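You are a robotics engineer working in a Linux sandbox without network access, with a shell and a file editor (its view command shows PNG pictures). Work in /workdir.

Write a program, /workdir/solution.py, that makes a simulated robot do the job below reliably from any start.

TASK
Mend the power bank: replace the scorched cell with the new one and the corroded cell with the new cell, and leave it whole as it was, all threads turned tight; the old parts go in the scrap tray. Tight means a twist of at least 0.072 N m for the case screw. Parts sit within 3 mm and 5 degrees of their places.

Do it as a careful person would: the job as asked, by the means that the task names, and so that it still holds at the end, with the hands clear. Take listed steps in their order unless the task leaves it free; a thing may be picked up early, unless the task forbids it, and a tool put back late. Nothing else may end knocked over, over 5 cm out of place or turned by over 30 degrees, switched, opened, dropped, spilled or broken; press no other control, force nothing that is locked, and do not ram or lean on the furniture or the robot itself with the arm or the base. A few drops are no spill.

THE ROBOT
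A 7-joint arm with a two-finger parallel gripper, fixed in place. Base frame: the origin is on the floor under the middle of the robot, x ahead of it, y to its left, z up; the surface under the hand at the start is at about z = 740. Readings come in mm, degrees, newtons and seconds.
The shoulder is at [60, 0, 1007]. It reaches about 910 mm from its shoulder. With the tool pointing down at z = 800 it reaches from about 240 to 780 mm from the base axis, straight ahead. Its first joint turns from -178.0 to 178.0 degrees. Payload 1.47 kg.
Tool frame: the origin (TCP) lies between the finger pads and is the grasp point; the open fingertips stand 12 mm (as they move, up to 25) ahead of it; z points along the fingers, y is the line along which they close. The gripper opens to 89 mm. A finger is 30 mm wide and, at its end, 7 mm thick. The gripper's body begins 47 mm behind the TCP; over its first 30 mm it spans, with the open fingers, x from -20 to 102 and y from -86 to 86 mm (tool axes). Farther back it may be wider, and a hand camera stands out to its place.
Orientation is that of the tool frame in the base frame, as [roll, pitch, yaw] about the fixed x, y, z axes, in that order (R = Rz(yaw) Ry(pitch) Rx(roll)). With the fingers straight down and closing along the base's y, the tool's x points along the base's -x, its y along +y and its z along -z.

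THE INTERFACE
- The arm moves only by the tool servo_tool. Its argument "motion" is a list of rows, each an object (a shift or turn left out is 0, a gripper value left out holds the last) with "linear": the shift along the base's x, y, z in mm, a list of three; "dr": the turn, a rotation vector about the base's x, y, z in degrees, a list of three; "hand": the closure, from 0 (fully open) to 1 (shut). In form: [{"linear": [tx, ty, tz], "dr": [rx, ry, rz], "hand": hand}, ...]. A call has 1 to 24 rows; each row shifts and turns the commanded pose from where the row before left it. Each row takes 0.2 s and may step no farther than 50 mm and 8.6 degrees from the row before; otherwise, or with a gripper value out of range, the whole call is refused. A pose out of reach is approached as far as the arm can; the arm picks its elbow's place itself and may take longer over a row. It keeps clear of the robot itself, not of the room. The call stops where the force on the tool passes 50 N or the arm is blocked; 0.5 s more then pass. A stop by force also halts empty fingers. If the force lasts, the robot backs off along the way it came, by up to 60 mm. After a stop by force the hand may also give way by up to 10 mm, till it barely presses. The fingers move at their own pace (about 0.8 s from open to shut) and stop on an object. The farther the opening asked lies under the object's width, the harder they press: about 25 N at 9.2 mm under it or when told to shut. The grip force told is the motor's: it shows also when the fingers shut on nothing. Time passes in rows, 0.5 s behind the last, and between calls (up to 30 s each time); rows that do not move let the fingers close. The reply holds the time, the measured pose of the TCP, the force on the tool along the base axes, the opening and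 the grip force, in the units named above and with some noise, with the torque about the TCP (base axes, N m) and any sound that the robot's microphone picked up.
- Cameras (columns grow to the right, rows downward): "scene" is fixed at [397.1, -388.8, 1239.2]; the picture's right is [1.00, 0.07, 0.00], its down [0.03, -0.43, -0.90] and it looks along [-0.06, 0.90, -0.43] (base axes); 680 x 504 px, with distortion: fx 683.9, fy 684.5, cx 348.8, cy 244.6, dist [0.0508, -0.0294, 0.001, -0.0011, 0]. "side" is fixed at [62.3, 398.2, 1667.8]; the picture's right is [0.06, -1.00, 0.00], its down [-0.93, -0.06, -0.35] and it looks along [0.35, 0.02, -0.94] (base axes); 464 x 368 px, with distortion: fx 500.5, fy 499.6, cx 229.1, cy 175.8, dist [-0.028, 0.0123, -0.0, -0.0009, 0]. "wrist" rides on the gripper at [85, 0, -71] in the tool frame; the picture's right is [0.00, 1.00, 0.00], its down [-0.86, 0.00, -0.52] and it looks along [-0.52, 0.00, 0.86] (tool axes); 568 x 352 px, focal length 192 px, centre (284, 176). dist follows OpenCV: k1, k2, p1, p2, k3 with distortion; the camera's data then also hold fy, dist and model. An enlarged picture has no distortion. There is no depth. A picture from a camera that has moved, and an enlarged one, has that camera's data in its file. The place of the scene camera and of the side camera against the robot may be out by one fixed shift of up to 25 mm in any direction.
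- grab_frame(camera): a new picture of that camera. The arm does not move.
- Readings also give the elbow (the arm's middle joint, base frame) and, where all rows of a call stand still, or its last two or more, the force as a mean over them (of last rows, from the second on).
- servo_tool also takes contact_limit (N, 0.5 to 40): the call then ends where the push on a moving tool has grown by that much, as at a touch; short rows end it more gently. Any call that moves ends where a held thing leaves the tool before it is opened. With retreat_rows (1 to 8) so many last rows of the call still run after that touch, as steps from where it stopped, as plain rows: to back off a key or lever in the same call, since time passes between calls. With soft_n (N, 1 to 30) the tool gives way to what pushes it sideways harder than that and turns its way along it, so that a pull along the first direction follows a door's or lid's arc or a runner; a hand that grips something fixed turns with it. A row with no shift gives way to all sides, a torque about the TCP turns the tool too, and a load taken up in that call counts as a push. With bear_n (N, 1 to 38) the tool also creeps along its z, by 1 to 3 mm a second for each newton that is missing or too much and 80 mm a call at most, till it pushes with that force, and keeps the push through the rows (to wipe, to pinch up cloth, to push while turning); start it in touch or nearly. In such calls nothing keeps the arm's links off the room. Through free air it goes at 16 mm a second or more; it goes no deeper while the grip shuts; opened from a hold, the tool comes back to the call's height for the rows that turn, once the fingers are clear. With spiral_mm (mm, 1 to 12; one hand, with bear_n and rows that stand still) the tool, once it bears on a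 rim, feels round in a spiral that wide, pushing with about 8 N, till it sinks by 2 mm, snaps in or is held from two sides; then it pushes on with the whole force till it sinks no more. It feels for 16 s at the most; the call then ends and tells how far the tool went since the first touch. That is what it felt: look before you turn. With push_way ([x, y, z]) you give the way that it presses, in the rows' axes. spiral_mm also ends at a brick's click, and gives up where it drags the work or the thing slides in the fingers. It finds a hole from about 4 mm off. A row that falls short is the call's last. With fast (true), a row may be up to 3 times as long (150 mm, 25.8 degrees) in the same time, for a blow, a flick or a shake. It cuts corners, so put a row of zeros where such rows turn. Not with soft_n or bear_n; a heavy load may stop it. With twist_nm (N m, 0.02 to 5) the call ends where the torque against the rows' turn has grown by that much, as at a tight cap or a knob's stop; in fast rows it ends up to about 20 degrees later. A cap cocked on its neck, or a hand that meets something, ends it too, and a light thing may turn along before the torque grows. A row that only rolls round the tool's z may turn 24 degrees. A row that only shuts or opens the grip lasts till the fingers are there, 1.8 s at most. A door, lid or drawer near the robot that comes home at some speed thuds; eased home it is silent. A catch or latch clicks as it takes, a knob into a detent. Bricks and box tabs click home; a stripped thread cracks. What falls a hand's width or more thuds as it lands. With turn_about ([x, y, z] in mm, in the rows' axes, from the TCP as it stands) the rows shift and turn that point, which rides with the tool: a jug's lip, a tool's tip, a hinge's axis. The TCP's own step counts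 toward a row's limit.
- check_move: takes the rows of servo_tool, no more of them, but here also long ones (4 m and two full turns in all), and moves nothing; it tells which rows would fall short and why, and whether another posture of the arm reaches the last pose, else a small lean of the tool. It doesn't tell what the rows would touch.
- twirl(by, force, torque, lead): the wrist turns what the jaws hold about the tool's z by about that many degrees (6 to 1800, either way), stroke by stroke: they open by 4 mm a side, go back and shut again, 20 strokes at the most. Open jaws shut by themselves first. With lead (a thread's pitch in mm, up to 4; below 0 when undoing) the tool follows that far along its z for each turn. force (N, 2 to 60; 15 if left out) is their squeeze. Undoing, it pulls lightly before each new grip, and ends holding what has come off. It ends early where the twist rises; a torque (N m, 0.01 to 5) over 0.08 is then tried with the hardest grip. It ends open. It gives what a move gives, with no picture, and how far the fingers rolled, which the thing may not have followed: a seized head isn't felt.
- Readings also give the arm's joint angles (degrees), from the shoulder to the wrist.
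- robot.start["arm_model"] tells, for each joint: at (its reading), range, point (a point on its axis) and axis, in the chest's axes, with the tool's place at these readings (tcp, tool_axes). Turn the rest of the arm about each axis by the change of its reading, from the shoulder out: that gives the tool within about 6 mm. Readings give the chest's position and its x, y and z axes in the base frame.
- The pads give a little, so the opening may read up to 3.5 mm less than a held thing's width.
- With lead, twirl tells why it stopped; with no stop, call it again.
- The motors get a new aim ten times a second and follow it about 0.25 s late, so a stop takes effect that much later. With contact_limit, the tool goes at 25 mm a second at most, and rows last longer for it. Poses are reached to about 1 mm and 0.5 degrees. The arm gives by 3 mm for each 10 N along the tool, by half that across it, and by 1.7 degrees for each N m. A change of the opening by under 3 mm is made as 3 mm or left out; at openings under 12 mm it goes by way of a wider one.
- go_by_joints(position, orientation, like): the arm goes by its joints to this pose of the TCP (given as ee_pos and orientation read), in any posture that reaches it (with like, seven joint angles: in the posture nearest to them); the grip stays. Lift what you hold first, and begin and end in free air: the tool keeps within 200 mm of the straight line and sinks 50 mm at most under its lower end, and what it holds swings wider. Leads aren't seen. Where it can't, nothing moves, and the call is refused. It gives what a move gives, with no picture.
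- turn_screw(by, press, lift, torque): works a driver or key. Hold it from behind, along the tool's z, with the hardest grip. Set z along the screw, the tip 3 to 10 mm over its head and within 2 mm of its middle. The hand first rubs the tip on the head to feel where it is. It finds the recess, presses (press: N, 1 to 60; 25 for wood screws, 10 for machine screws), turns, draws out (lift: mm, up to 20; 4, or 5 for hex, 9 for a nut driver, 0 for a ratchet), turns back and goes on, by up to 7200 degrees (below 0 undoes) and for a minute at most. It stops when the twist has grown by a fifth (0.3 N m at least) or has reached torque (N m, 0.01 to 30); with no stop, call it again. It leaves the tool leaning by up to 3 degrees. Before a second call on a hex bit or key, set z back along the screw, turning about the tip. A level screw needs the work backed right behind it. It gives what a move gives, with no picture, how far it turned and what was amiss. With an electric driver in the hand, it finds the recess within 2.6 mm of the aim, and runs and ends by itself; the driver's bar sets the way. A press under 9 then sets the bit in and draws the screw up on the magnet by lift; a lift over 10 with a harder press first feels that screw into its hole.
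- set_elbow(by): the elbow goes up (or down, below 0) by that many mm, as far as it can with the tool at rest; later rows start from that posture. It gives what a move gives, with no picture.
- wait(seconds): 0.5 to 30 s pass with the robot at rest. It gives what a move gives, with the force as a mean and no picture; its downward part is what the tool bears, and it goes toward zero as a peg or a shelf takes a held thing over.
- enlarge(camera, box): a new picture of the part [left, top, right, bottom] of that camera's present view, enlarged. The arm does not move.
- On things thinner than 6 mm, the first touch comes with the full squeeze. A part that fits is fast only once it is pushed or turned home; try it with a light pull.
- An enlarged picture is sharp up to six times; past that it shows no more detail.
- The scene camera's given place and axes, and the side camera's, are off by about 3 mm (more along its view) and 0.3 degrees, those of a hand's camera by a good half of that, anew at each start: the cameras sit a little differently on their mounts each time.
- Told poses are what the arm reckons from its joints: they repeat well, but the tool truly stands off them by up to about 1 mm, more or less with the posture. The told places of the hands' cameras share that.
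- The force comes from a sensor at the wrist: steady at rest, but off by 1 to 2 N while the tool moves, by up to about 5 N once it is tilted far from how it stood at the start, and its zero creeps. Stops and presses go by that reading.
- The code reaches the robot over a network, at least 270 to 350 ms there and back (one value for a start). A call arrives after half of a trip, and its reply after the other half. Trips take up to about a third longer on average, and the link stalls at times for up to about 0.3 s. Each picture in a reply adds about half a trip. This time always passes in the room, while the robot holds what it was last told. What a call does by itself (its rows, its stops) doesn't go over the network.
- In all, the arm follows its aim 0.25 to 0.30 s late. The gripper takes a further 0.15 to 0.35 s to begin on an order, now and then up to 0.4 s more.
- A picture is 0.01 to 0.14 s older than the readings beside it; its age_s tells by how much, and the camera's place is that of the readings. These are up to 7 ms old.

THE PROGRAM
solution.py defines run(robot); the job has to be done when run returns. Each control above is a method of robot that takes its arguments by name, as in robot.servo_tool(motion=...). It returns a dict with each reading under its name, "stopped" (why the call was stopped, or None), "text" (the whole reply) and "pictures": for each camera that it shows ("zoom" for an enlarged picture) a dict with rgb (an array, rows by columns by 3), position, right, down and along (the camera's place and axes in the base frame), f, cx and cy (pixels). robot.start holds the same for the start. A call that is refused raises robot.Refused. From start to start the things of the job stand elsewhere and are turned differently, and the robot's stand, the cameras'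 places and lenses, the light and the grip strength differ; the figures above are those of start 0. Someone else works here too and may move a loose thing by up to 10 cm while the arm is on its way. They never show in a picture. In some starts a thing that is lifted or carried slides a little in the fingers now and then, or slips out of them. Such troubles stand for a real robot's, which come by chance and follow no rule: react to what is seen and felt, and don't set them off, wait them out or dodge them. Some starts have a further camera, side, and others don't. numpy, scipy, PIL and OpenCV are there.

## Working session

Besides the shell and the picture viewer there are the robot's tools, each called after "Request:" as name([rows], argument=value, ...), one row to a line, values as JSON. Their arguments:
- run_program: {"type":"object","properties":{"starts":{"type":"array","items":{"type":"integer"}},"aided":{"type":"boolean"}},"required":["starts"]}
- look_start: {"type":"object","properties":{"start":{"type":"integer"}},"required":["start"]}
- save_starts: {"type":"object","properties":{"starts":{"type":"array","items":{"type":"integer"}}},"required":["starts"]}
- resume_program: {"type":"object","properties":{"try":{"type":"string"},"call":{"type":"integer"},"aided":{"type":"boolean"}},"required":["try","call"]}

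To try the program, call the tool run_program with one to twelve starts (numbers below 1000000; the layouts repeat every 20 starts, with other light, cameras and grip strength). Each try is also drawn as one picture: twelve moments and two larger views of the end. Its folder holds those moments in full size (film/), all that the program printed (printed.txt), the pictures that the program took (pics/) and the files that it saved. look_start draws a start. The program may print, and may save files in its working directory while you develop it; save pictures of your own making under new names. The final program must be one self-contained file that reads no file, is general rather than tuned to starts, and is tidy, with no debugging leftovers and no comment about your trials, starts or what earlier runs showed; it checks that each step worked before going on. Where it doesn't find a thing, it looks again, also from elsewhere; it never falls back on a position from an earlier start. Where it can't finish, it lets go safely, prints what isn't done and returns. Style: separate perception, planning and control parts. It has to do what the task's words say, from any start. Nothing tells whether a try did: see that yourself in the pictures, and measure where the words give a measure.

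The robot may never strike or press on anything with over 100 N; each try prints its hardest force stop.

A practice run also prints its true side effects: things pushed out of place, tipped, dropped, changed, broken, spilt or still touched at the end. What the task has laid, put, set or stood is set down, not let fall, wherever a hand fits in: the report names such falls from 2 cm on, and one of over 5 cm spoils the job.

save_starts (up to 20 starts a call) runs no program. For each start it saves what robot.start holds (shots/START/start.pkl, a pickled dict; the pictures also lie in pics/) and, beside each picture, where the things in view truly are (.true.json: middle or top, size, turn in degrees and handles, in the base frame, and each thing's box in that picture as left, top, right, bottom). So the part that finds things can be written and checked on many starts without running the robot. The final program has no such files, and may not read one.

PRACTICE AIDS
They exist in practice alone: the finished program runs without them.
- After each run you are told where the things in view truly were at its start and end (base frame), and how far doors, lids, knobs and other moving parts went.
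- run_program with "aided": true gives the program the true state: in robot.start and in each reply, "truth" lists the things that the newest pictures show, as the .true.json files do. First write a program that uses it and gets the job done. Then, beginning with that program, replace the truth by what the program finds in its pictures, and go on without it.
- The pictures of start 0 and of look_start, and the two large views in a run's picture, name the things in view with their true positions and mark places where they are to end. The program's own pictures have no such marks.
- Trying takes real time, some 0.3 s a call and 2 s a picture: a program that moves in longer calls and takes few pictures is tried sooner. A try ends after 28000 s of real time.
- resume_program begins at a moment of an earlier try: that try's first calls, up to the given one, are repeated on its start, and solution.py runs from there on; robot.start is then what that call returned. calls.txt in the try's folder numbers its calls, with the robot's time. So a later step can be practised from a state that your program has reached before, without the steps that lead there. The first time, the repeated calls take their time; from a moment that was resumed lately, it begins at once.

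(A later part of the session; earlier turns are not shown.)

View /workdir/tmp/a.png

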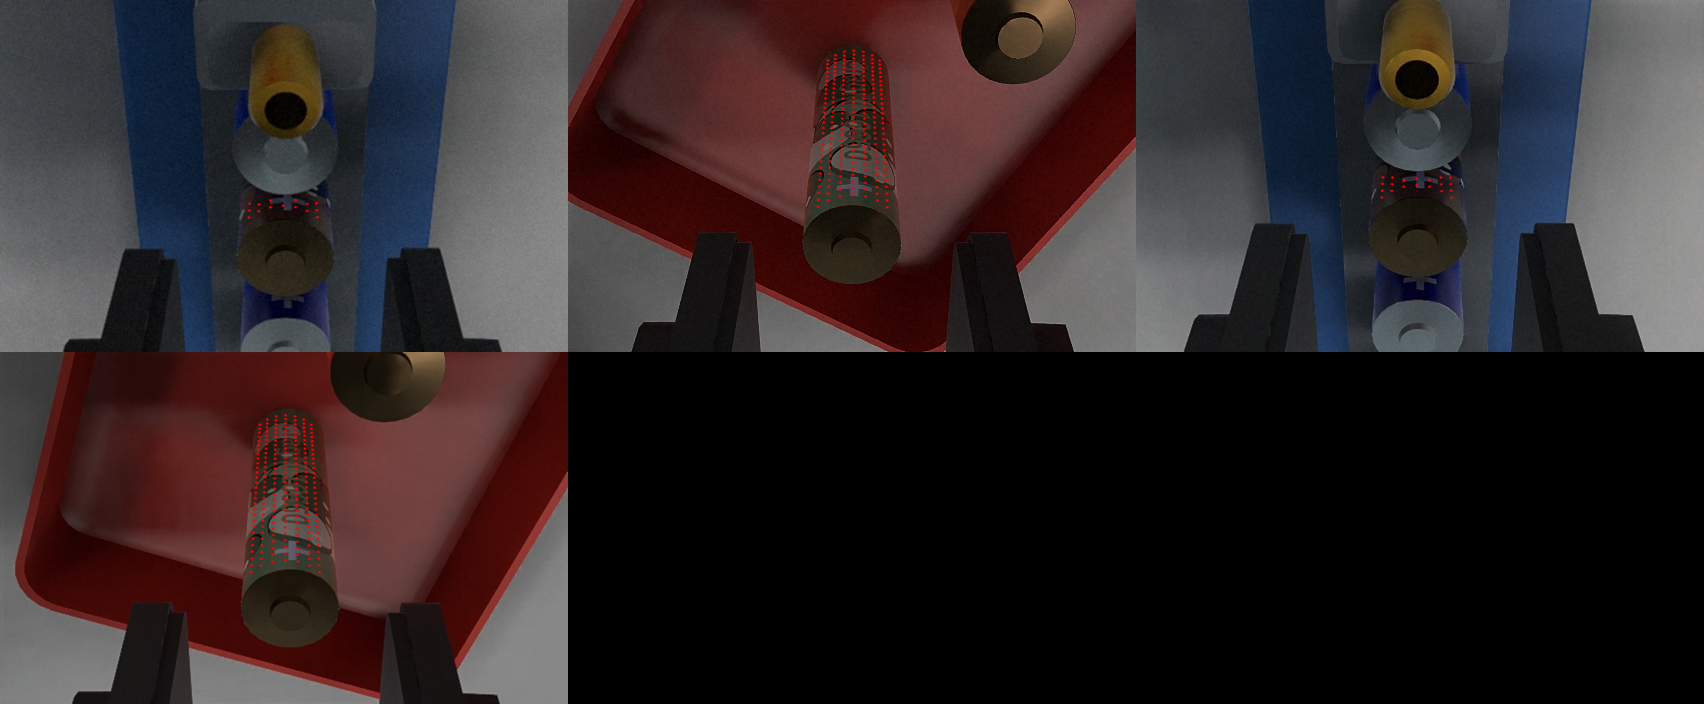

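```bash
cd /workdir && ls && wc -l src/*.py && cat src/a_geometry.py src/b_vision.py
```

```text
dev
pics
runs
shots
solution.py
src
src_old
start0
tmp
  199 src/a_geometry.py
  249 src/b_vision.py
  310 src/c_finders.py
  194 src/d_planning.py
  169 src/e_control.py
  456 src/f_skills.py
   83 src/g_job.py
 1660 total
"""Mends the power bank: opens it, changes the two bad cells, closes it and tightens its screws.

The file has five parts: geometry, perception, planning, control and the job itself.
Lengths are in mm, angles in degrees, forces in N and torques in N m.
"""
from contextlib import suppress
from functools import cache
from itertools import product

import cv2
import numpy as np
from scipy.ndimage import gaussian_filter1d, map_coordinates, maximum_filter1d
from scipy.spatial.transform import Rotation


class Trouble(Exception):
    """A step that cannot be finished."""


class Setback(Exception):
    """A step that went wrong and can be tried again."""


class Stuck(Trouble):
    """A part that does not come away by a light pull."""


# ======================================================================================================================
# Geometry
# ======================================================================================================================

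UP = np.array([0.0, 0.0, 1.0])


def turn(vector):
    """Rotation matrix of a rotation vector."""
    return Rotation.from_rotvec(np.array(vector, float), degrees=True).as_matrix()


def turn_of(matrix):
    return Rotation.from_matrix(matrix).as_rotvec(degrees=True)


def length(v):
    return float(np.linalg.norm(v))


def unit(v):
    v = np.asarray(v, float)
    return v / np.maximum(np.linalg.norm(v, axis=-1, keepdims=True), 1e-9)


def wrap(angle, period=360.0):
    return (angle + period / 2) % period - period / 2


def bearing(v):
    return float(np.degrees(np.arctan2(v[1], v[0])))


class Pose:
    """A rigid frame: origin p and axes R (columns). Calling it maps points out of the frame."""

    def __init__(self, p=(0, 0, 0), R=None):
        self.p = np.array(p, float)
        self.R = np.eye(3) if R is None else np.array(R, float)

    @staticmethod
    def level(p, yaw):
        return Pose(p, turn([0, 0, yaw]))

    @staticmethod
    def down(p, yaw):
        """The tool with its fingers straight down and its camera towards yaw."""
        return Pose(p, turn([0, 0, yaw]) @ turn([180, 0, 0]))

    def __call__(self, points):
        return np.asarray(points, float) @ self.R.T + self.p

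    def __mul__(self, other):
        return Pose(self(other.p), self.R @ other.R)

    def inv(self):
        return Pose(-self.R.T @ self.p, self.R.T)

    def shifted(self, d):
        """Moved along the outer frame's axes."""
        return Pose(self.p + d, self.R)

    def raised(self, dz):
        return self.shifted(dz * UP)

    def at_height(self, z):
        return self.raised(z - self.p[2])

    def nudged(self, shift, spin=(0, 0, 0)):
        """Moved and turned in its own axes."""
        return self * Pose(shift, turn(spin))

    def along(self, yaw):
        """Turned by half a turn round its own z, if that brings it nearer to this yaw."""
        return self if abs(wrap(self.yaw - yaw)) <= 90 else self.nudged((0, 0, 0), (0, 0, 180))

    def swung(self, spin, about):
        """Turned in the outer frame's axes round a point."""
        R = turn(spin)
        return Pose(about + R @ (self.p - about), R @ self.R)

    @property
    def yaw(self):
        return bearing(self.R[:, 0])

    @property
    def tilt(self):
        return float(np.degrees(np.arccos(min(1.0, abs(self.R[2, 2])))))


class Box:
    """A block between two corners in a frame."""

    def __init__(self, pose, low, high):
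        self.pose, self.low, self.high = pose, np.array(low, float), np.array(high, float)

    @staticmethod
    def upright(pose, half, top, foot=0.0):
        return Box(pose, (-half[0], -half[1], foot), (half[0], half[1], top))

    def skin(self, step=1e3):
        """Points on its faces, no more than step apart: by default its corners."""
        axes = [np.linspace(a, b, int((b - a) / step) + 2) for a, b in zip(self.low, self.high)]
        points = np.stack(np.meshgrid(*axes), -1).reshape(-1, 3)
        return self.pose(points[((points == self.low) | (points == self.high)).any(1)])

    def hides(self, eye, points):
        into = self.pose.inv()
        start = into(eye)
        way = into(points) - start
        way[np.abs(way) < 1e-9] = 1e-9
        a, b = (self.low - start) / way, (self.high - start) / way
        enter, leave = np.minimum(a, b).max(-1), np.maximum(a, b).min(-1)
        return (enter < leave) & (leave > 0) & (enter < 1 - 0.7 / np.linalg.norm(way, axis=-1))


# The robot.
SHOULDER = np.array([60.0, 0.0, 1007.0])
TABLE = 740.0
WIDEST = 88.9
WRIST_BEHIND, WRIST_ASIDE, STRETCH = 247.0, 76.0, 632.0
CAMERA = Pose((85, 0, -71), np.array([(0, 1, 0), (-0.856, 0, -0.517), (-0.517, 0, 0.856)]).T)

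# The power bank, in a frame on the table under its middle: x along it, y away from the robot.
FIXTURE_HALF, FIXTURE_TOP, LUG = (87.5, 33.7), 26.2, (21.0, 12.0, 5.0)
DECK, COVER_TOP = 40.0, 96.0
CASE_HALF = (69.5, 16.0)
POST_HALF, POST_TOP = (7.5, 12.0), 76.0
STANDOFF_TOP, STANDOFF_RADIUS = 92.0, 4.0
SCREWS = (-59.4, 59.4)
SOCKETS = (-42.4, -21.2, 0.0, 21.2, 42.4)
SOCKET_FLOOR = 10.0

# The loose parts, each in a frame at the middle of its underside.
COVER_HALF, COVER_HEIGHT = (69.45, 15.75), 56.0
PORT, PORT_HALF = 30.0, (6.5, 2.6)
BOARD_HALF, BOARD_THICKNESS, BOARD_HEIGHT, BOARD_HOLE = (66.0, 12.0), 1.6, 15.0, 5.3
COIL_WIDTH = 14.0
CELL_RADIUS, CELL_HEM, CELL_SHOULDER, CELL_LENGTH = 8.0, 1.8, 63.1, 65.0
HEAD_WIDTH, HEAD_HEIGHT, RECESS, PITCH, THREAD = 9.0, 4.0, 2.3, 0.8, 4.85
DRIVER_LENGTH, SHANK_LENGTH, SHANK_RADIUS = 97.0, 45.0, 3.0
HANDLE_OFFSET, HANDLE_WIDTH = (6.0, 3.4), 34.0

# The holder and the tray, each in a frame on the table under its middle.
HOLDER_HALF, HOLDER_TOP, HOLDER_FLOOR = (60.0, 50.0), 30.0, 4.0
CELL_HOLES, DRIVER_HOLE = ((-30, -28), (30, -28)), (0, 28)
TRAY_HALF, TRAY_TOP, TRAY_FLOOR = (65.0, 50.0), 30.0, 2.0


def finger_tip(gap):
    """How far the fingertips stand ahead of the TCP at this opening."""
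    return float(np.interp(gap, (0, 9, 24, 40, 55, 70, WIDEST), (24.3, 25.2, 25.2, 24.2, 22.4, 19.0, 12.0)))


def gripper_boxes(tool, gap):
    """Boxes round the fingers, their linkage and the gripper's body."""
    g, tip = gap / 2, finger_tip(gap)
    boxes = [Box(tool, (-30, -53, -85), (30, 53, -46)), Box(tool, (-58, -55, -250), (36, 55, -85))]
    for s in (-1, 1):
        for thickness, back, front in ((7.5, 24, 0), (14, 48, 16), (21, 60, 44), (37, 72, 56), (53, 120, 66)):
            ys = s * g, s * (g + thickness)
            boxes.append(Box(tool, (-16.5, min(ys), tip - back), (16.5, max(ys), tip - front)))
    return boxes


@cache
def hand_points(gap):
    """Points all over the hand and its camera, in the tool's frame."""
    boxes = gripper_boxes(Pose(), gap) + [Box(Pose(), (36, -17, -145), (110, 17, -62))]
    return np.vstack([box.skin(6) for box in boxes])


# ======================================================================================================================
# Perception: pictures, outlines and the two ways of matching them
# ======================================================================================================================

CUES = {
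    'light': (1 / 3, 1 / 3, 1 / 3),
    'dark': (-1 / 3, -1 / 3, -1 / 3),
    'blue': (-1.0, 0.0, 1.0),
    'green': (-0.6, 1.0, -0.4),
    'yellow': (0.6, 0.4, -1.0),
    'red': (1.0, -0.6, -0.4),
    'any': (0.0, 0.0, 0.0),
}


def ramp(value, low, high):
    return np.clip((value - low) / (high - low), 0, 1)


def evidence(rgb, colour):
    """From 0 to 1: how surely white-balanced pixels have this colour."""
    r, g, b = np.moveaxis(rgb, -1, 0)

    def over(one, other):
        return (one - other) / (one + other + 0.03)

    return {
        'blue': lambda: ramp(over(b, r), 0.15, 0.28),
        'navy': lambda: ramp(over(b, g), 0.33, 0.45),
        'brown': lambda: ramp(over(r, b), 0.1, 0.22),
        'red': lambda: ramp(over(r, g), 0.27, 0.37),
        'green': lambda: ramp(over(g, r), 0.08, 0.18) * ramp(over(g, b), 0.04, 0.12),
        'teal': lambda: ramp(over(g, r), 0.07, 0.13) * ramp(over(g, b), -0.09, -0.03),
        'yellow': lambda: ramp(over(g, b), 0.2, 0.32) * ramp(over(g, r), -0.2, -0.14),
        'dark': lambda: ramp(-(r + g + b) / 3, -0.9, -0.3) * ramp(-np.abs(over(b, r)), -0.25, -0.15),
    }[colour]()


class Outline:
    """Points on edges, each with its tangent, its outward way and the colour step across it."""

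    def __init__(self, points, tangents, outward, cue):
        self.points = np.asarray(points, float).reshape(-1, 3)
        self.tangents, self.outward, self.cue = (
            np.broadcast_to(np.asarray(a, float), self.points.shape)
            for a in (tangents, outward, CUES[cue] if isinstance(cue, str) else cue))

    def parts(self):
        return self.points, self.tangents, self.outward, self.cue

    def __add__(self, other):
        return Outline(*(np.vstack(pair) for pair in zip(self.parts(), other.parts())))

    def __getitem__(self, keep):
        return Outline(*(a[keep] for a in self.parts()))

    def facing(self, eye, towards=True):
        return self[((self.outward * (eye - self.points)).sum(1) > 0) == towards]


def joined(outlines):
    return Outline(*(np.vstack(parts) for parts in zip(*(outline.parts() for outline in outlines))))


def segment(a, b, outward, cue, step=2.0):
    a, b = np.array(a, float), np.array(b, float)
    n = max(2, int(length(b - a) / step))
    return Outline(a + np.outer((np.arange(n) + 0.5) / n, b - a), unit(b - a), outward, cue)


def rectangle(centre, half, cue, trim=1.0, step=2.0):
    (x, y, z), (a, b) = centre, half
    return joined(segment((x - a + trim, y + s * b, z), (x + a - trim, y + s * b, z), (0, s, 0), cue, step)
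                  + segment((x + s * a, y - b + trim, z), (x + s * a, y + b - trim, z), (s, 0, 0), cue, step)
                  for s in (-1, 1))


def circle(centre, radius, cue, n=24):
    a = np.arange(n) * 2 * np.pi / n
    outward = np.stack([np.cos(a), np.sin(a), 0 * a], 1)
    return Outline(centre + radius * outward, np.cross(UP, outward), outward, cue)


def flanks(foot, height, radius, eye, cue, step=2.0):
    """The two sides of an upright cylinder as seen from eye."""
    foot = np.array(foot, float)
    sight = (eye - foot) * [1, 1, 0]
    angle = np.degrees(np.arccos(min(1.0, radius / max(length(sight), 1e-6))))
    ways = [turn([0, 0, s * angle]) @ unit(sight) for s in (-1, 1)]
    return joined(segment(foot + radius * w, foot + radius * w + height * UP, w, cue, step) for w in ways)


def told_camera(picture):
    axes = np.array([picture['right'], picture['down'], picture['along']]).T
    return Pose(picture['position'], Rotation.from_matrix(axes).as_matrix())


class View:
    """A picture, white-balanced so that the bare table is 1, with its camera and the boxes that block its sight."""

    def __init__(self, picture, camera, white=None, boxes=(), tool=None):
        self.camera, self.boxes, self.tool = camera, list(boxes), tool
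        self.f = picture['f']
        self.centre = np.array([picture['cx'], picture['cy']]) - 0.5
        self.k = picture.get('dist', (0, 0))[:2]
        self.raw = np.asarray(picture['rgb'], np.float32)
        if white is None:
            brightness = self.raw.sum(-1)
            white = np.median(self.raw[brightness >= np.percentile(brightness, 65)], axis=0)
        self.rgb = self.raw / np.maximum(white, 1)
        self.size = np.array(self.raw.shape[1::-1])

    def project(self, points, camera=None):
        local = (camera or self.camera).inv()(points)
        flat = local[..., :2] / np.maximum(local[..., 2:], 1e-3)
        r2 = np.minimum((flat ** 2).sum(-1, keepdims=True), 1.0)
        return self.centre + self.f * flat * (1 + self.k[0] * r2 + self.k[1] * r2 ** 2)

    def shows(self, points, boxes=()):
        pixels = self.project(points)
        seen = np.all((pixels > 2) & (pixels < self.size - 3), axis=-1)
        for box in self.boxes + list(boxes):
            seen[seen] = ~box.hides(self.camera.p, points[seen])
        return seen

    def colours(self, pixels, image=None):
        image = self.rgb if image is None else image
        where = [pixels[..., 1], pixels[..., 0]]
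        return np.stack([map_coordinates(image[..., c], where, order=1, mode='nearest') for c in range(3)], -1)

    def from_above(self, centre, radius, step):
        """The level plane through centre as a map: its points, their colours and which of them are in sight."""
        axis = np.arange(-radius, radius + step / 2, step)
        points = np.stack(np.meshgrid(axis, axis, [0.0]), -1)[:, :, 0] + centre
        spread = 0.4 * step * self.f / length(centre - self.camera.p)
        smooth = cv2.GaussianBlur(self.rgb, (0, 0), max(0.5, spread))
        return points, self.colours(self.project(points), smooth), self.shows(points)

    def normals(self, pose, outline):
        """Pixels of the outline's points and its outward normals there."""
        pixels = self.project(pose(outline.points))
        along = unit(self.project(pose(outline.points + 0.1 * outline.tangents)) - pixels)
        normal = np.stack([-along[:, 1], along[:, 0]], 1)
        outward = self.project(pose(outline.points + 0.1 * outline.outward)) - pixels
        return pixels, normal * np.where((normal * outward).sum(1) < 0, -1, 1)[:, None]

    def edges(self, pose, outline, reach):
        """The best colour step within reach of each outline point: its pixel, normal, weight and pixels per mm."""
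        pixels, normal = self.normals(pose, outline)
        scale = self.f / np.linalg.norm(pose(outline.points) - self.camera.p, axis=1)
        span = np.maximum(reach * scale, 1.5)
        steps = np.arange(-2 * np.ceil(span.max()) - 6, 2 * np.ceil(span.max()) + 7) / 2
        line = pixels[:, None] + steps[None, :, None] * normal[:, None]
        side = np.stack([-normal[:, 1], normal[:, 0]], 1)[:, None]
        profile = sum(self.colours(line + k * side) for k in (-1, 0, 1)) / 3
        slope = -2 * gaussian_filter1d(profile, 1.8, axis=1, order=1, mode='nearest')
        strength = np.where(outline.cue.any(1)[:, None], (slope * outline.cue[:, None]).sum(-1),
                            np.sqrt((slope ** 2).mean(-1)))
        peak = (strength >= np.roll(strength, 1, 1)) & (strength >= np.roll(strength, -1, 1))
        near = np.clip(1 - 0.6 * (steps / span[:, None]) ** 2, 0, 1) * (np.abs(steps) <= span[:, None])
        merit = np.sqrt(np.maximum(strength, 0)) * near * peak
        best = np.clip(merit.argmax(1), 1, len(steps) - 2)
        before, top, after = (strength[np.arange(len(best)), best + k] for k in (-1, 0, 1))
        offset = steps[best] + 0.25 * np.clip((before - after) / np.minimum(before - 2 * top + after, -1e-9), -1, 1)
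        weight = ramp(top, 0.006, 0.026) * (merit.max(1) > 0)
        return pixels + offset[:, None] * normal, normal, weight, scale


def fit(place, sigma, reaches):
    """Fits outlines to the edges in pictures by the parameters x, each of them held to 0 by its sigma.

    place(x) lists (view, camera, pose, outline, boxes that hide it). Returns x and the share of edge points met.
    """
    sigma = np.array(sigma, float)
    x = np.zeros(len(sigma))
    share = 0.0
    for reach in reaches:
        found = {}
        for k, (view, camera, pose, outline, boxes) in enumerate(place(x)):
            view.camera = camera
            outline = outline[view.shows(pose(outline.points), boxes)]
            if len(outline.points):
                found[k] = (outline.points, *view.edges(pose, outline, reach))
        if sum(len(f[0]) for f in found.values()) < 8:
            return x, 0.0

        def misses(x):
            placed = place(x)
            return np.concatenate([
                ((placed[k][0].project(placed[k][2](points), placed[k][1]) - pixels) * normal).sum(1) / scale
                for k, (points, pixels, normal, _, scale) in found.items()])

        weight = np.concatenate([f[3] for f in found.values()])
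        miss = misses(x)
        slope = np.stack([(misses(x + 0.01 * e) - miss) / 0.01 for e in np.eye(len(x))], 1)
        for _ in range(4):
            w = np.sqrt(weight / (1 + (miss / (0.3 * reach)) ** 2)) / 0.4
            x = x - np.linalg.lstsq(np.vstack([slope * w[:, None], np.diag(1 / sigma)]),
                                    np.concatenate([miss * w, x / sigma]), rcond=None)[0]
            miss = misses(x)
        share = float(np.mean((np.abs(miss) < reach) & (weight > 0.2)))
    return x, share


def fit_pose(views, guess, model, sigma, reaches=(3.0, 1.5, 0.8, 0.6), pivot=None, boxes=()):
    """Refines a thing's pose. model(eye) gives its outline; sigma holds three shifts and three turns of the pivot."""
    outlines = [model(guess.inv()(view.camera.p)) for view in views]
    pivot = pivot or guess
    rest = pivot.inv() * guess

    def pose(x):
        return pivot.nudged(x[:3], x[3:]) * rest

    x, share = fit(lambda x: [(v, v.camera, pose(x), o, boxes) for v, o in zip(views, outlines)], sigma, reaches)
    return pose(x), share


def search(view, centre, radius, colour, pattern, size, step=2.0, yaws=range(0, 180, 3), count=1):
    """The best places, within radius of centre and at its height, for a pattern of one colour: (score, pose) each.

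    pattern(x, y) is above 0 where the colour belongs and below 0 where it must not be; size is its radius.
    """
    points, rgb, seen = view.from_above(np.asarray(centre, float), radius + size, step)
    found = (evidence(rgb, colour) * seen).astype(np.float32)
    axis = np.arange(-np.ceil(size / step), np.ceil(size / step) + 1) * step
    x, y = np.meshgrid(axis, axis)
    scores = []
    for yaw in np.radians(yaws):
        signs = pattern(x * np.cos(yaw) + y * np.sin(yaw), y * np.cos(yaw) - x * np.sin(yaw))
        kernel = (signs > 0) / np.sum(signs > 0) - (signs < 0) / np.sum(signs < 0)
        scores.append(cv2.filter2D(found, -1, kernel.astype(np.float32), borderType=cv2.BORDER_CONSTANT))
    best = np.where(np.linalg.norm(points - centre, axis=-1) <= radius, np.max(scores, 0), -1)
    places = []
    for _ in range(count):
        i, j = np.unravel_index(best.argmax(), best.shape)
        places.append((float(best[i, j]), Pose.level(points[i, j], yaws[int(np.argmax([s[i, j] for s in scores]))])))
        best[np.linalg.norm(points - points[i, j], axis=-1) < size] = -1
    return places


def slab(half, rim, hollow=(0, 0)):
    """The pattern of a rectangle with a bare rim round it, and its radius."""
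    def pattern(x, y):
        beyond = np.maximum(np.abs(x) - half[0], np.abs(y) - half[1])
        inside = (beyond <= 0) & ((np.abs(x) >= hollow[0]) | (np.abs(y) >= hollow[1]))
        return 1.0 * inside - ((beyond > 0) & (beyond <= rim))
    return pattern, length(np.add(half, rim))
```

```bash
cd /workdir && cat src/c_finders.py
```

```text
# ======================================================================================================================
# Perception: the bench
# ======================================================================================================================

LEVEL = 0.02  # sigma of what a thing's support does not let change


def fixture_candidates(views):
    """Places that look like the blue fixture in far pictures, the likeliest first."""
    places = [place for view in views for place in search(
        view, (*SHOULDER[:2], TABLE + 18), 800, 'blue', *slab(FIXTURE_HALF, 40), 6.0, range(0, 180, 15), 2)]
    backed = [(sum(s for s, other in places if length(other.p - pose.p) < 70) + score, pose) for score, pose in places]
    chosen = []
    for score, pose in sorted(backed, key=lambda place: -place[0]):
        if score > 0.2 and all(length(other.p - pose.p) > 100 for other in chosen):
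            chosen.append(pose)
    return chosen


def fixture_outline(eye):
    return rectangle((0, 0, FIXTURE_TOP), FIXTURE_HALF, 'blue', 2, 3).facing(eye, False)


def closed_bank(frame):
    return [Box.upright(frame, np.add(COVER_HALF, 1.5), COVER_TOP + 1, FIXTURE_TOP - 5)]


def find_fixture(view, near):
    """The bank's frame from a picture taken above it, with y away from the robot, or None."""
    (score, pose), = search(view, (*near[:2], TABLE + FIXTURE_TOP), 200, 'blue', *slab(FIXTURE_HALF, 12, (78, 22)))
    if score < 0.4:
        return None
    frame = pose.at_height(TABLE).along(bearing(pose.p - SHOULDER) - 90)
    frame, share = fit_pose([view], frame, fixture_outline, (9, 9, LEVEL, LEVEL, LEVEL, 5), (8, 5, 4),
                            boxes=closed_bank(frame))
    return Pose.level(frame.p, frame.yaw) if share > 0.5 else None


def table_white(view, frame):
    """The colour of the bare table round the fixture."""
    points = frame(rectangle((0, 0, 0), np.add(FIXTURE_HALF, 45), 'any', step=4).points)
    return np.median(view.colours(view.project(points[view.shows(points)]), view.raw), axis=0)


def bare_table(view, frame, radius=380, step=5.0):
    """Points on the table round the frame, and for each the distance to the nearest place that is not bare."""
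    points, rgb, seen = view.from_above(frame.p, radius, step)
    light = rgb.mean(-1)
    bare = seen & (light > 0.62) & (np.ptp(rgb, axis=-1) < 0.13 * light)
    return points, step * cv2.distanceTransform(np.pad(bare, 1).astype('uint8'), cv2.DIST_L2, 5)[1:-1, 1:-1]


def calibrate(views, cameras, frame, height_sigma):
    """Fits the hand camera's mount, the fixture and the case together, to pictures from several sides.

    Returns the mount's error, the fixture's frame, the case's frame and the share of edges met.
    """
    outlines = [fixture_outline(frame.inv()(camera.p)) for camera in cameras]
    top = Cover.outline(None)

    def frames(x):
        fixture = frame.nudged(x[6:9], (0, 0, x[9]))
        return fixture, fixture.nudged((x[10], x[11], 0), (0, 0, x[12]))

    def place(x):
        fixture, case = frames(x)
        placed = []
        for view, camera, outline in zip(views, cameras, outlines):
            camera = camera.nudged(x[:3], x[3:6])
            placed += [(view, camera, fixture, outline, closed_bank(case)), (view, camera, case.raised(DECK), top, ())]
        return placed

    x, share = fit(place, (2, 2, 2, 0.6, 0.3, 0.3, 4, 4, height_sigma, 1, 1, 1, 0.5), (6, 4, 2, 1, 0.6))
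    return (x[:6], *frames(x), share)


def standoff_outline(eye):
    return joined(circle((x, 0, STANDOFF_TOP), STANDOFF_RADIUS, 'yellow').facing(eye, False)
                  + circle((x, 0, STANDOFF_TOP), 2.3, 'dark', 16)
                  + flanks((x, 0, POST_TOP + 3), 12, STANDOFF_RADIUS, eye, 'yellow', 1.5) for x in SCREWS)


def find_case(view, near):
    """The open case's frame by its two brass standoffs, or None."""
    case, share = fit_pose([view], near, standoff_outline, (1, 1, LEVEL, LEVEL, LEVEL, 0.5), (2.5, 1.5, 1, 0.6))
    return Pose.level(case.p, case.yaw) if share > 0.4 else None


def spot_holder(view, frame):
    """Roughly where the block with the new cells is, by the yellow cap of the screwdriver in it, or None."""
    (score, pose), = search(view, frame((0, 0, DRIVER_LENGTH - 7)), 380, 'yellow', *slab((14, 14), 16), 4.0, [0])
    return Pose(pose.p, frame.R).at_height(frame.p[2]) if score > 0.4 else None


def find_holder(view, near):
    """The block's frame from a picture taken above it, turned as nearly as can be like near, or None."""
    def outline(eye):
        return rectangle((0, 0, HOLDER_TOP), HOLDER_HALF, 'dark', 2, 3).facing(eye, False)

    (_, pose), = search(view, near((0, 0, HOLDER_TOP)), 55, 'dark', *slab(HOLDER_HALF, 6, (54, 44)))
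    pose, share = fit_pose([view], pose.at_height(near.p[2]), outline, (5, 5, LEVEL, LEVEL, LEVEL, 3), (6, 4, 2, 1))
    return Pose.level(pose.p, pose.yaw).along(near.yaw) if share > 0.7 else None


def find_tray(view, near, radius):
    """The red tray's frame, turned as nearly as can be like near, or None."""
    def outline(eye):
        return rectangle((0, 0, TRAY_TOP), TRAY_HALF, 'red', 12, 3).facing(eye, False)

    (score, pose), = search(view, near((0, 0, 0.8 * TRAY_TOP)), radius, 'red', *slab(TRAY_HALF, 15), 3.0)
    if score < 0.3:
        return None
    pose, _ = fit_pose([view], pose.at_height(near.p[2]), outline, (8, 8, LEVEL, LEVEL, LEVEL, 6), (10, 7, 4, 2))
    return Pose.level(pose.p, pose.yaw).along(near.yaw)


def find_cap(view, near, yaw):
    """The middle of the screwdriver's cap from above, turned so that y crosses its flats, near to this yaw."""
    points, rgb, seen = view.from_above(near, 32, 0.25)
    count, labels, stats, _ = cv2.connectedComponentsWithStats(((evidence(rgb, 'yellow') > 0.5) & seen).astype('uint8'))
    if count < 2 or not 700 < stats[1:, cv2.CC_STAT_AREA].max() * 0.25 ** 2 < 1400:
        return None
    cap = points[labels == 1 + stats[1:, cv2.CC_STAT_AREA].argmax()]
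    across = min(yaw + np.arange(-45, 45), key=lambda a: np.ptp(cap @ turn([0, 0, a])[:, 1]))
    local = cap @ turn([0, 0, across])
    return Pose.level(turn([0, 0, across]) @ (local.min(0) + local.max(0)) / 2, across)


def find_tip(view, reach):
    """The held screwdriver's tip in the tool's frame, seen against something light; reach is its z there."""
    axis = np.arange(-16, 16, 0.1)
    points = np.stack(np.meshgrid(axis, axis, [reach]), -1)[:, :, 0]
    light = view.colours(view.project(view.tool(points))).mean(-1)
    dark = (light < 0.55 * np.percentile(light, 80)) & view.shows(view.tool(points.reshape(-1, 3))).reshape(light.shape)
    count, labels, stats, _ = cv2.connectedComponentsWithStats(dark.astype('uint8'))
    blades = [k for k in range(1, count) if stats[k, cv2.CC_STAT_AREA] > 800 and 45 < stats[k, cv2.CC_STAT_HEIGHT] < 95]
    if not blades:
        return None
    blade = min((points[labels == k] for k in blades), key=lambda blade: abs(blade[:, 1].mean()))
    end = blade[:, 0].max()
    return np.array([end - 0.8, blade[blade[:, 0] > end - 5, 1].mean(), reach])


# ======================================================================================================================
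# Perception: the loose parts
# ======================================================================================================================

CELL_COLOURS = {'good': 'navy', 'scorched': 'brown', 'corroded': 'teal'}


class Part:
    """A loose part: its shape, its looks and where it is thought to be. lost says that this has to be found anew."""

    half, height, colour = (0.0, 0.0), 0.0, None

    def __init__(self, name, pose):
        self.name, self.pose, self.lost = name, pose, False

    def boxes(self, pose):
        return [Box.upright(pose, self.half, self.height)]

    def skin(self, pose, step=1e3):
        return np.vstack([box.skin(step) for box in self.boxes(pose)])

    @property
    def middle(self):
        return self.pose((0, 0, self.height / 2))

    def shown(self, view, pose, boxes):
        """From 0 to 1: how much of its own colour a picture shows at this pose."""
        points = pose(self.patches(pose.inv()(view.camera.p)))
        points = points[view.shows(points, boxes)]
        return float(evidence(view.colours(view.project(points)), self.colour).mean()) if len(points) else 0.0


class Cover(Part):
    half, height, colour = COVER_HALF, COVER_HEIGHT, 'dark'

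    def boxes(self, pose):
        heads = [Box.upright(pose.nudged((x, 0, 0)), (HEAD_WIDTH / 2,) * 2, COVER_HEIGHT + HEAD_HEIGHT + THREAD)
                 for x in SCREWS]
        return super().boxes(pose) + heads

    @staticmethod
    def outline(eye):
        ports = joined(rectangle((s * PORT, 0, COVER_HEIGHT), PORT_HALF, 'dark', 0.8, 1) for s in (-1, 1))
        return ports + rectangle((0, 0, COVER_HEIGHT), COVER_HALF, 'any', 5, 3)

    @staticmethod
    def patches(eye):
        return list(product((-PORT - 2, -PORT, -PORT + 2, PORT - 2, PORT, PORT + 2), [0], [COVER_HEIGHT]))


class Board(Part):
    half, height, colour = BOARD_HALF, BOARD_HEIGHT, 'green'

    @staticmethod
    def outline(eye):
        edge = rectangle((0, 0, BOARD_THICKNESS), BOARD_HALF, 'green', 1.5, 3)
        near = ((edge.outward * (eye - edge.points)).sum(1) > 0)[:, None]
        holes = joined(circle((x, 0, BOARD_THICKNESS), BOARD_HOLE, np.negative(CUES['green']), 16) for x in SCREWS)
        return Outline(edge.points - near * BOARD_THICKNESS * UP, *edge.parts()[1:]) + holes.facing(eye)

    @staticmethod
    def patches(eye):
        return list(product(range(-63, 64, 6), (-10, 10), [BOARD_THICKNESS]))


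class Cell(Part):
    half, height = (CELL_RADIUS, CELL_RADIUS), CELL_LENGTH

    def __init__(self, name, pose, kind):
        super().__init__(name, pose)
        self.colour = CELL_COLOURS[kind]

    @staticmethod
    def outline(eye):
        outline = flanks((0, 0, 2), CELL_SHOULDER - 4, CELL_RADIUS, eye, 'any', 1.5)
        for z, way in ((CELL_SHOULDER, 1), (CELL_HEM, -1)):
            rim = circle((0, 0, z), CELL_RADIUS, 'any', 40)
            outline += rim if way * (eye[2] - z) > 0 else rim.facing(eye)
        return outline

    @staticmethod
    def patches(eye):
        ways = [turn([0, 0, angle]) @ unit(eye * [1, 1, 0]) for angle in range(-45, 46, 15)]
        return [CELL_RADIUS * way + z * UP for way in ways for z in range(4, 62, 2)]


class Driver(Part):
    """The screwdriver, in a frame at its tip with z up its shank and y across the flats of its handle."""

    half, height = (SHANK_RADIUS, SHANK_RADIUS), DRIVER_LENGTH

    def __init__(self, name, pose):
        super().__init__(name, pose)
        self.offset = np.array([*HANDLE_OFFSET, 0])

    def boxes(self, pose):
        handle = Box.upright(pose.nudged(self.offset), (HANDLE_WIDTH / 2,) * 2, DRIVER_LENGTH, SHANK_LENGTH)
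        return [Box.upright(pose, self.half, SHANK_LENGTH), handle]


class Bench:
    """What is known of the things on the table."""

    def __init__(self, fixture):
        self.fixture = self.case = fixture
        self.holder = self.tray = self.table = None
        self.parts = []

    def add(self, part):
        self.parts.append(part)
        return part

    def socket(self, x):
        return self.case.nudged((x, 0, SOCKET_FLOOR))

    def boxes(self, without=None):
        boxes = [Box.upright(self.fixture, FIXTURE_HALF, FIXTURE_TOP), Box.upright(self.case, CASE_HALF, DECK),
                 Box.upright(self.holder, HOLDER_HALF, HOLDER_TOP), Box.upright(self.tray, TRAY_HALF, TRAY_FLOOR)]
        for frame, (a, _) in ((self.fixture, FIXTURE_HALF), (self.holder, HOLDER_HALF)):
            boxes.append(Box.upright(frame, (a + LUG[0], LUG[1]), LUG[2]))
        for s, x in zip((-1, 1), SCREWS):
            post, (a, b) = self.case.nudged((x, 0, 0)), TRAY_HALF
            boxes += [Box.upright(post, POST_HALF, POST_TOP), Box.upright(post, (STANDOFF_RADIUS,) * 2, STANDOFF_TOP),
                      Box.upright(self.tray.nudged((s * (a - 2), 0, 0)), (2, b), TRAY_TOP),
                      Box.upright(self.tray.nudged((0, s * (b - 2), 0)), (a, 2), TRAY_TOP)]
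        return boxes + [box for part in self.parts if part is not without for box in part.boxes(part.pose)]

    def backdrop(self):
        """Steps that cover the leaflet, which leans back behind the fixture and beside the tray."""
        tray = self.fixture.inv()(self.tray.p)
        left = tray[0] + 150 if tray[1] > 40 else -450
        return [Box(self.fixture, (left, 110 + 22 * k, 0), (450, 400, 53 * (k + 1))) for k in range(5)]

    def in_tray(self, part):
        x, y, z = self.tray.inv()(part.middle)
        return abs(x) < TRAY_HALF[0] - 5 and abs(y) < TRAY_HALF[1] - 5 and z < TRAY_FLOOR + part.height / 2 + 3




def cell_kinds(view, bench):
    """What stands in each socket, seen from the side: 'good', 'scorched', 'corroded' or None."""
    deck, kinds = [Box.upright(bench.case, CASE_HALF, DECK + 4)], []
    for x in SOCKETS:
        shares = {kind: Cell(kind, None, kind).shown(view, bench.socket(x), deck) for kind in CELL_COLOURS}
        kind = max(shares, key=shares.get)
        kinds.append(kind if shares[kind] > 0.25 else None)
    return kinds


def find_resting(view, part, boxes):
    """The pose of a part that rests about where it is thought to be, or None."""
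    spin = LEVEL if isinstance(part, Cell) and part.pose.tilt < 45 else 3
    pose, share = fit_pose([view], part.pose, part.outline, (4, 4, LEVEL, LEVEL, LEVEL, spin), (4, 2.5, 1.5, 0.8),
                           Pose(part.middle), boxes)
    return pose if share > 0.82 and part.shown(view, pose, boxes) > 0.25 else None


def find_held(view, part, held, boxes):
    """A held part's pose in the tool's frame, or None. From held it may have slid down and swung between the pads."""
    pads, fits = view.tool.nudged((0, 0, 12)), []
    for drop, swing in product((0, 5, 10, 15, 20), (0, 7, -7, 15, -15)):
        guess = (view.tool * held).swung(swing * pads.R[:, 1], pads.p).raised(-drop)
        pose, share = fit_pose([view], guess, part.outline, (1.5, 0.2, 3, 0.2, 2, 0.2), (4, 2, 1, 0.6), pads, boxes)
        if share > 0.75 and part.shown(view, pose, boxes) > 0.25:
            fits.append((share - 0.001 * drop - 0.002 * abs(swing), view.tool.inv() * pose))
    return max(fits, key=lambda fit: fit[0])[1] if fits else None
```

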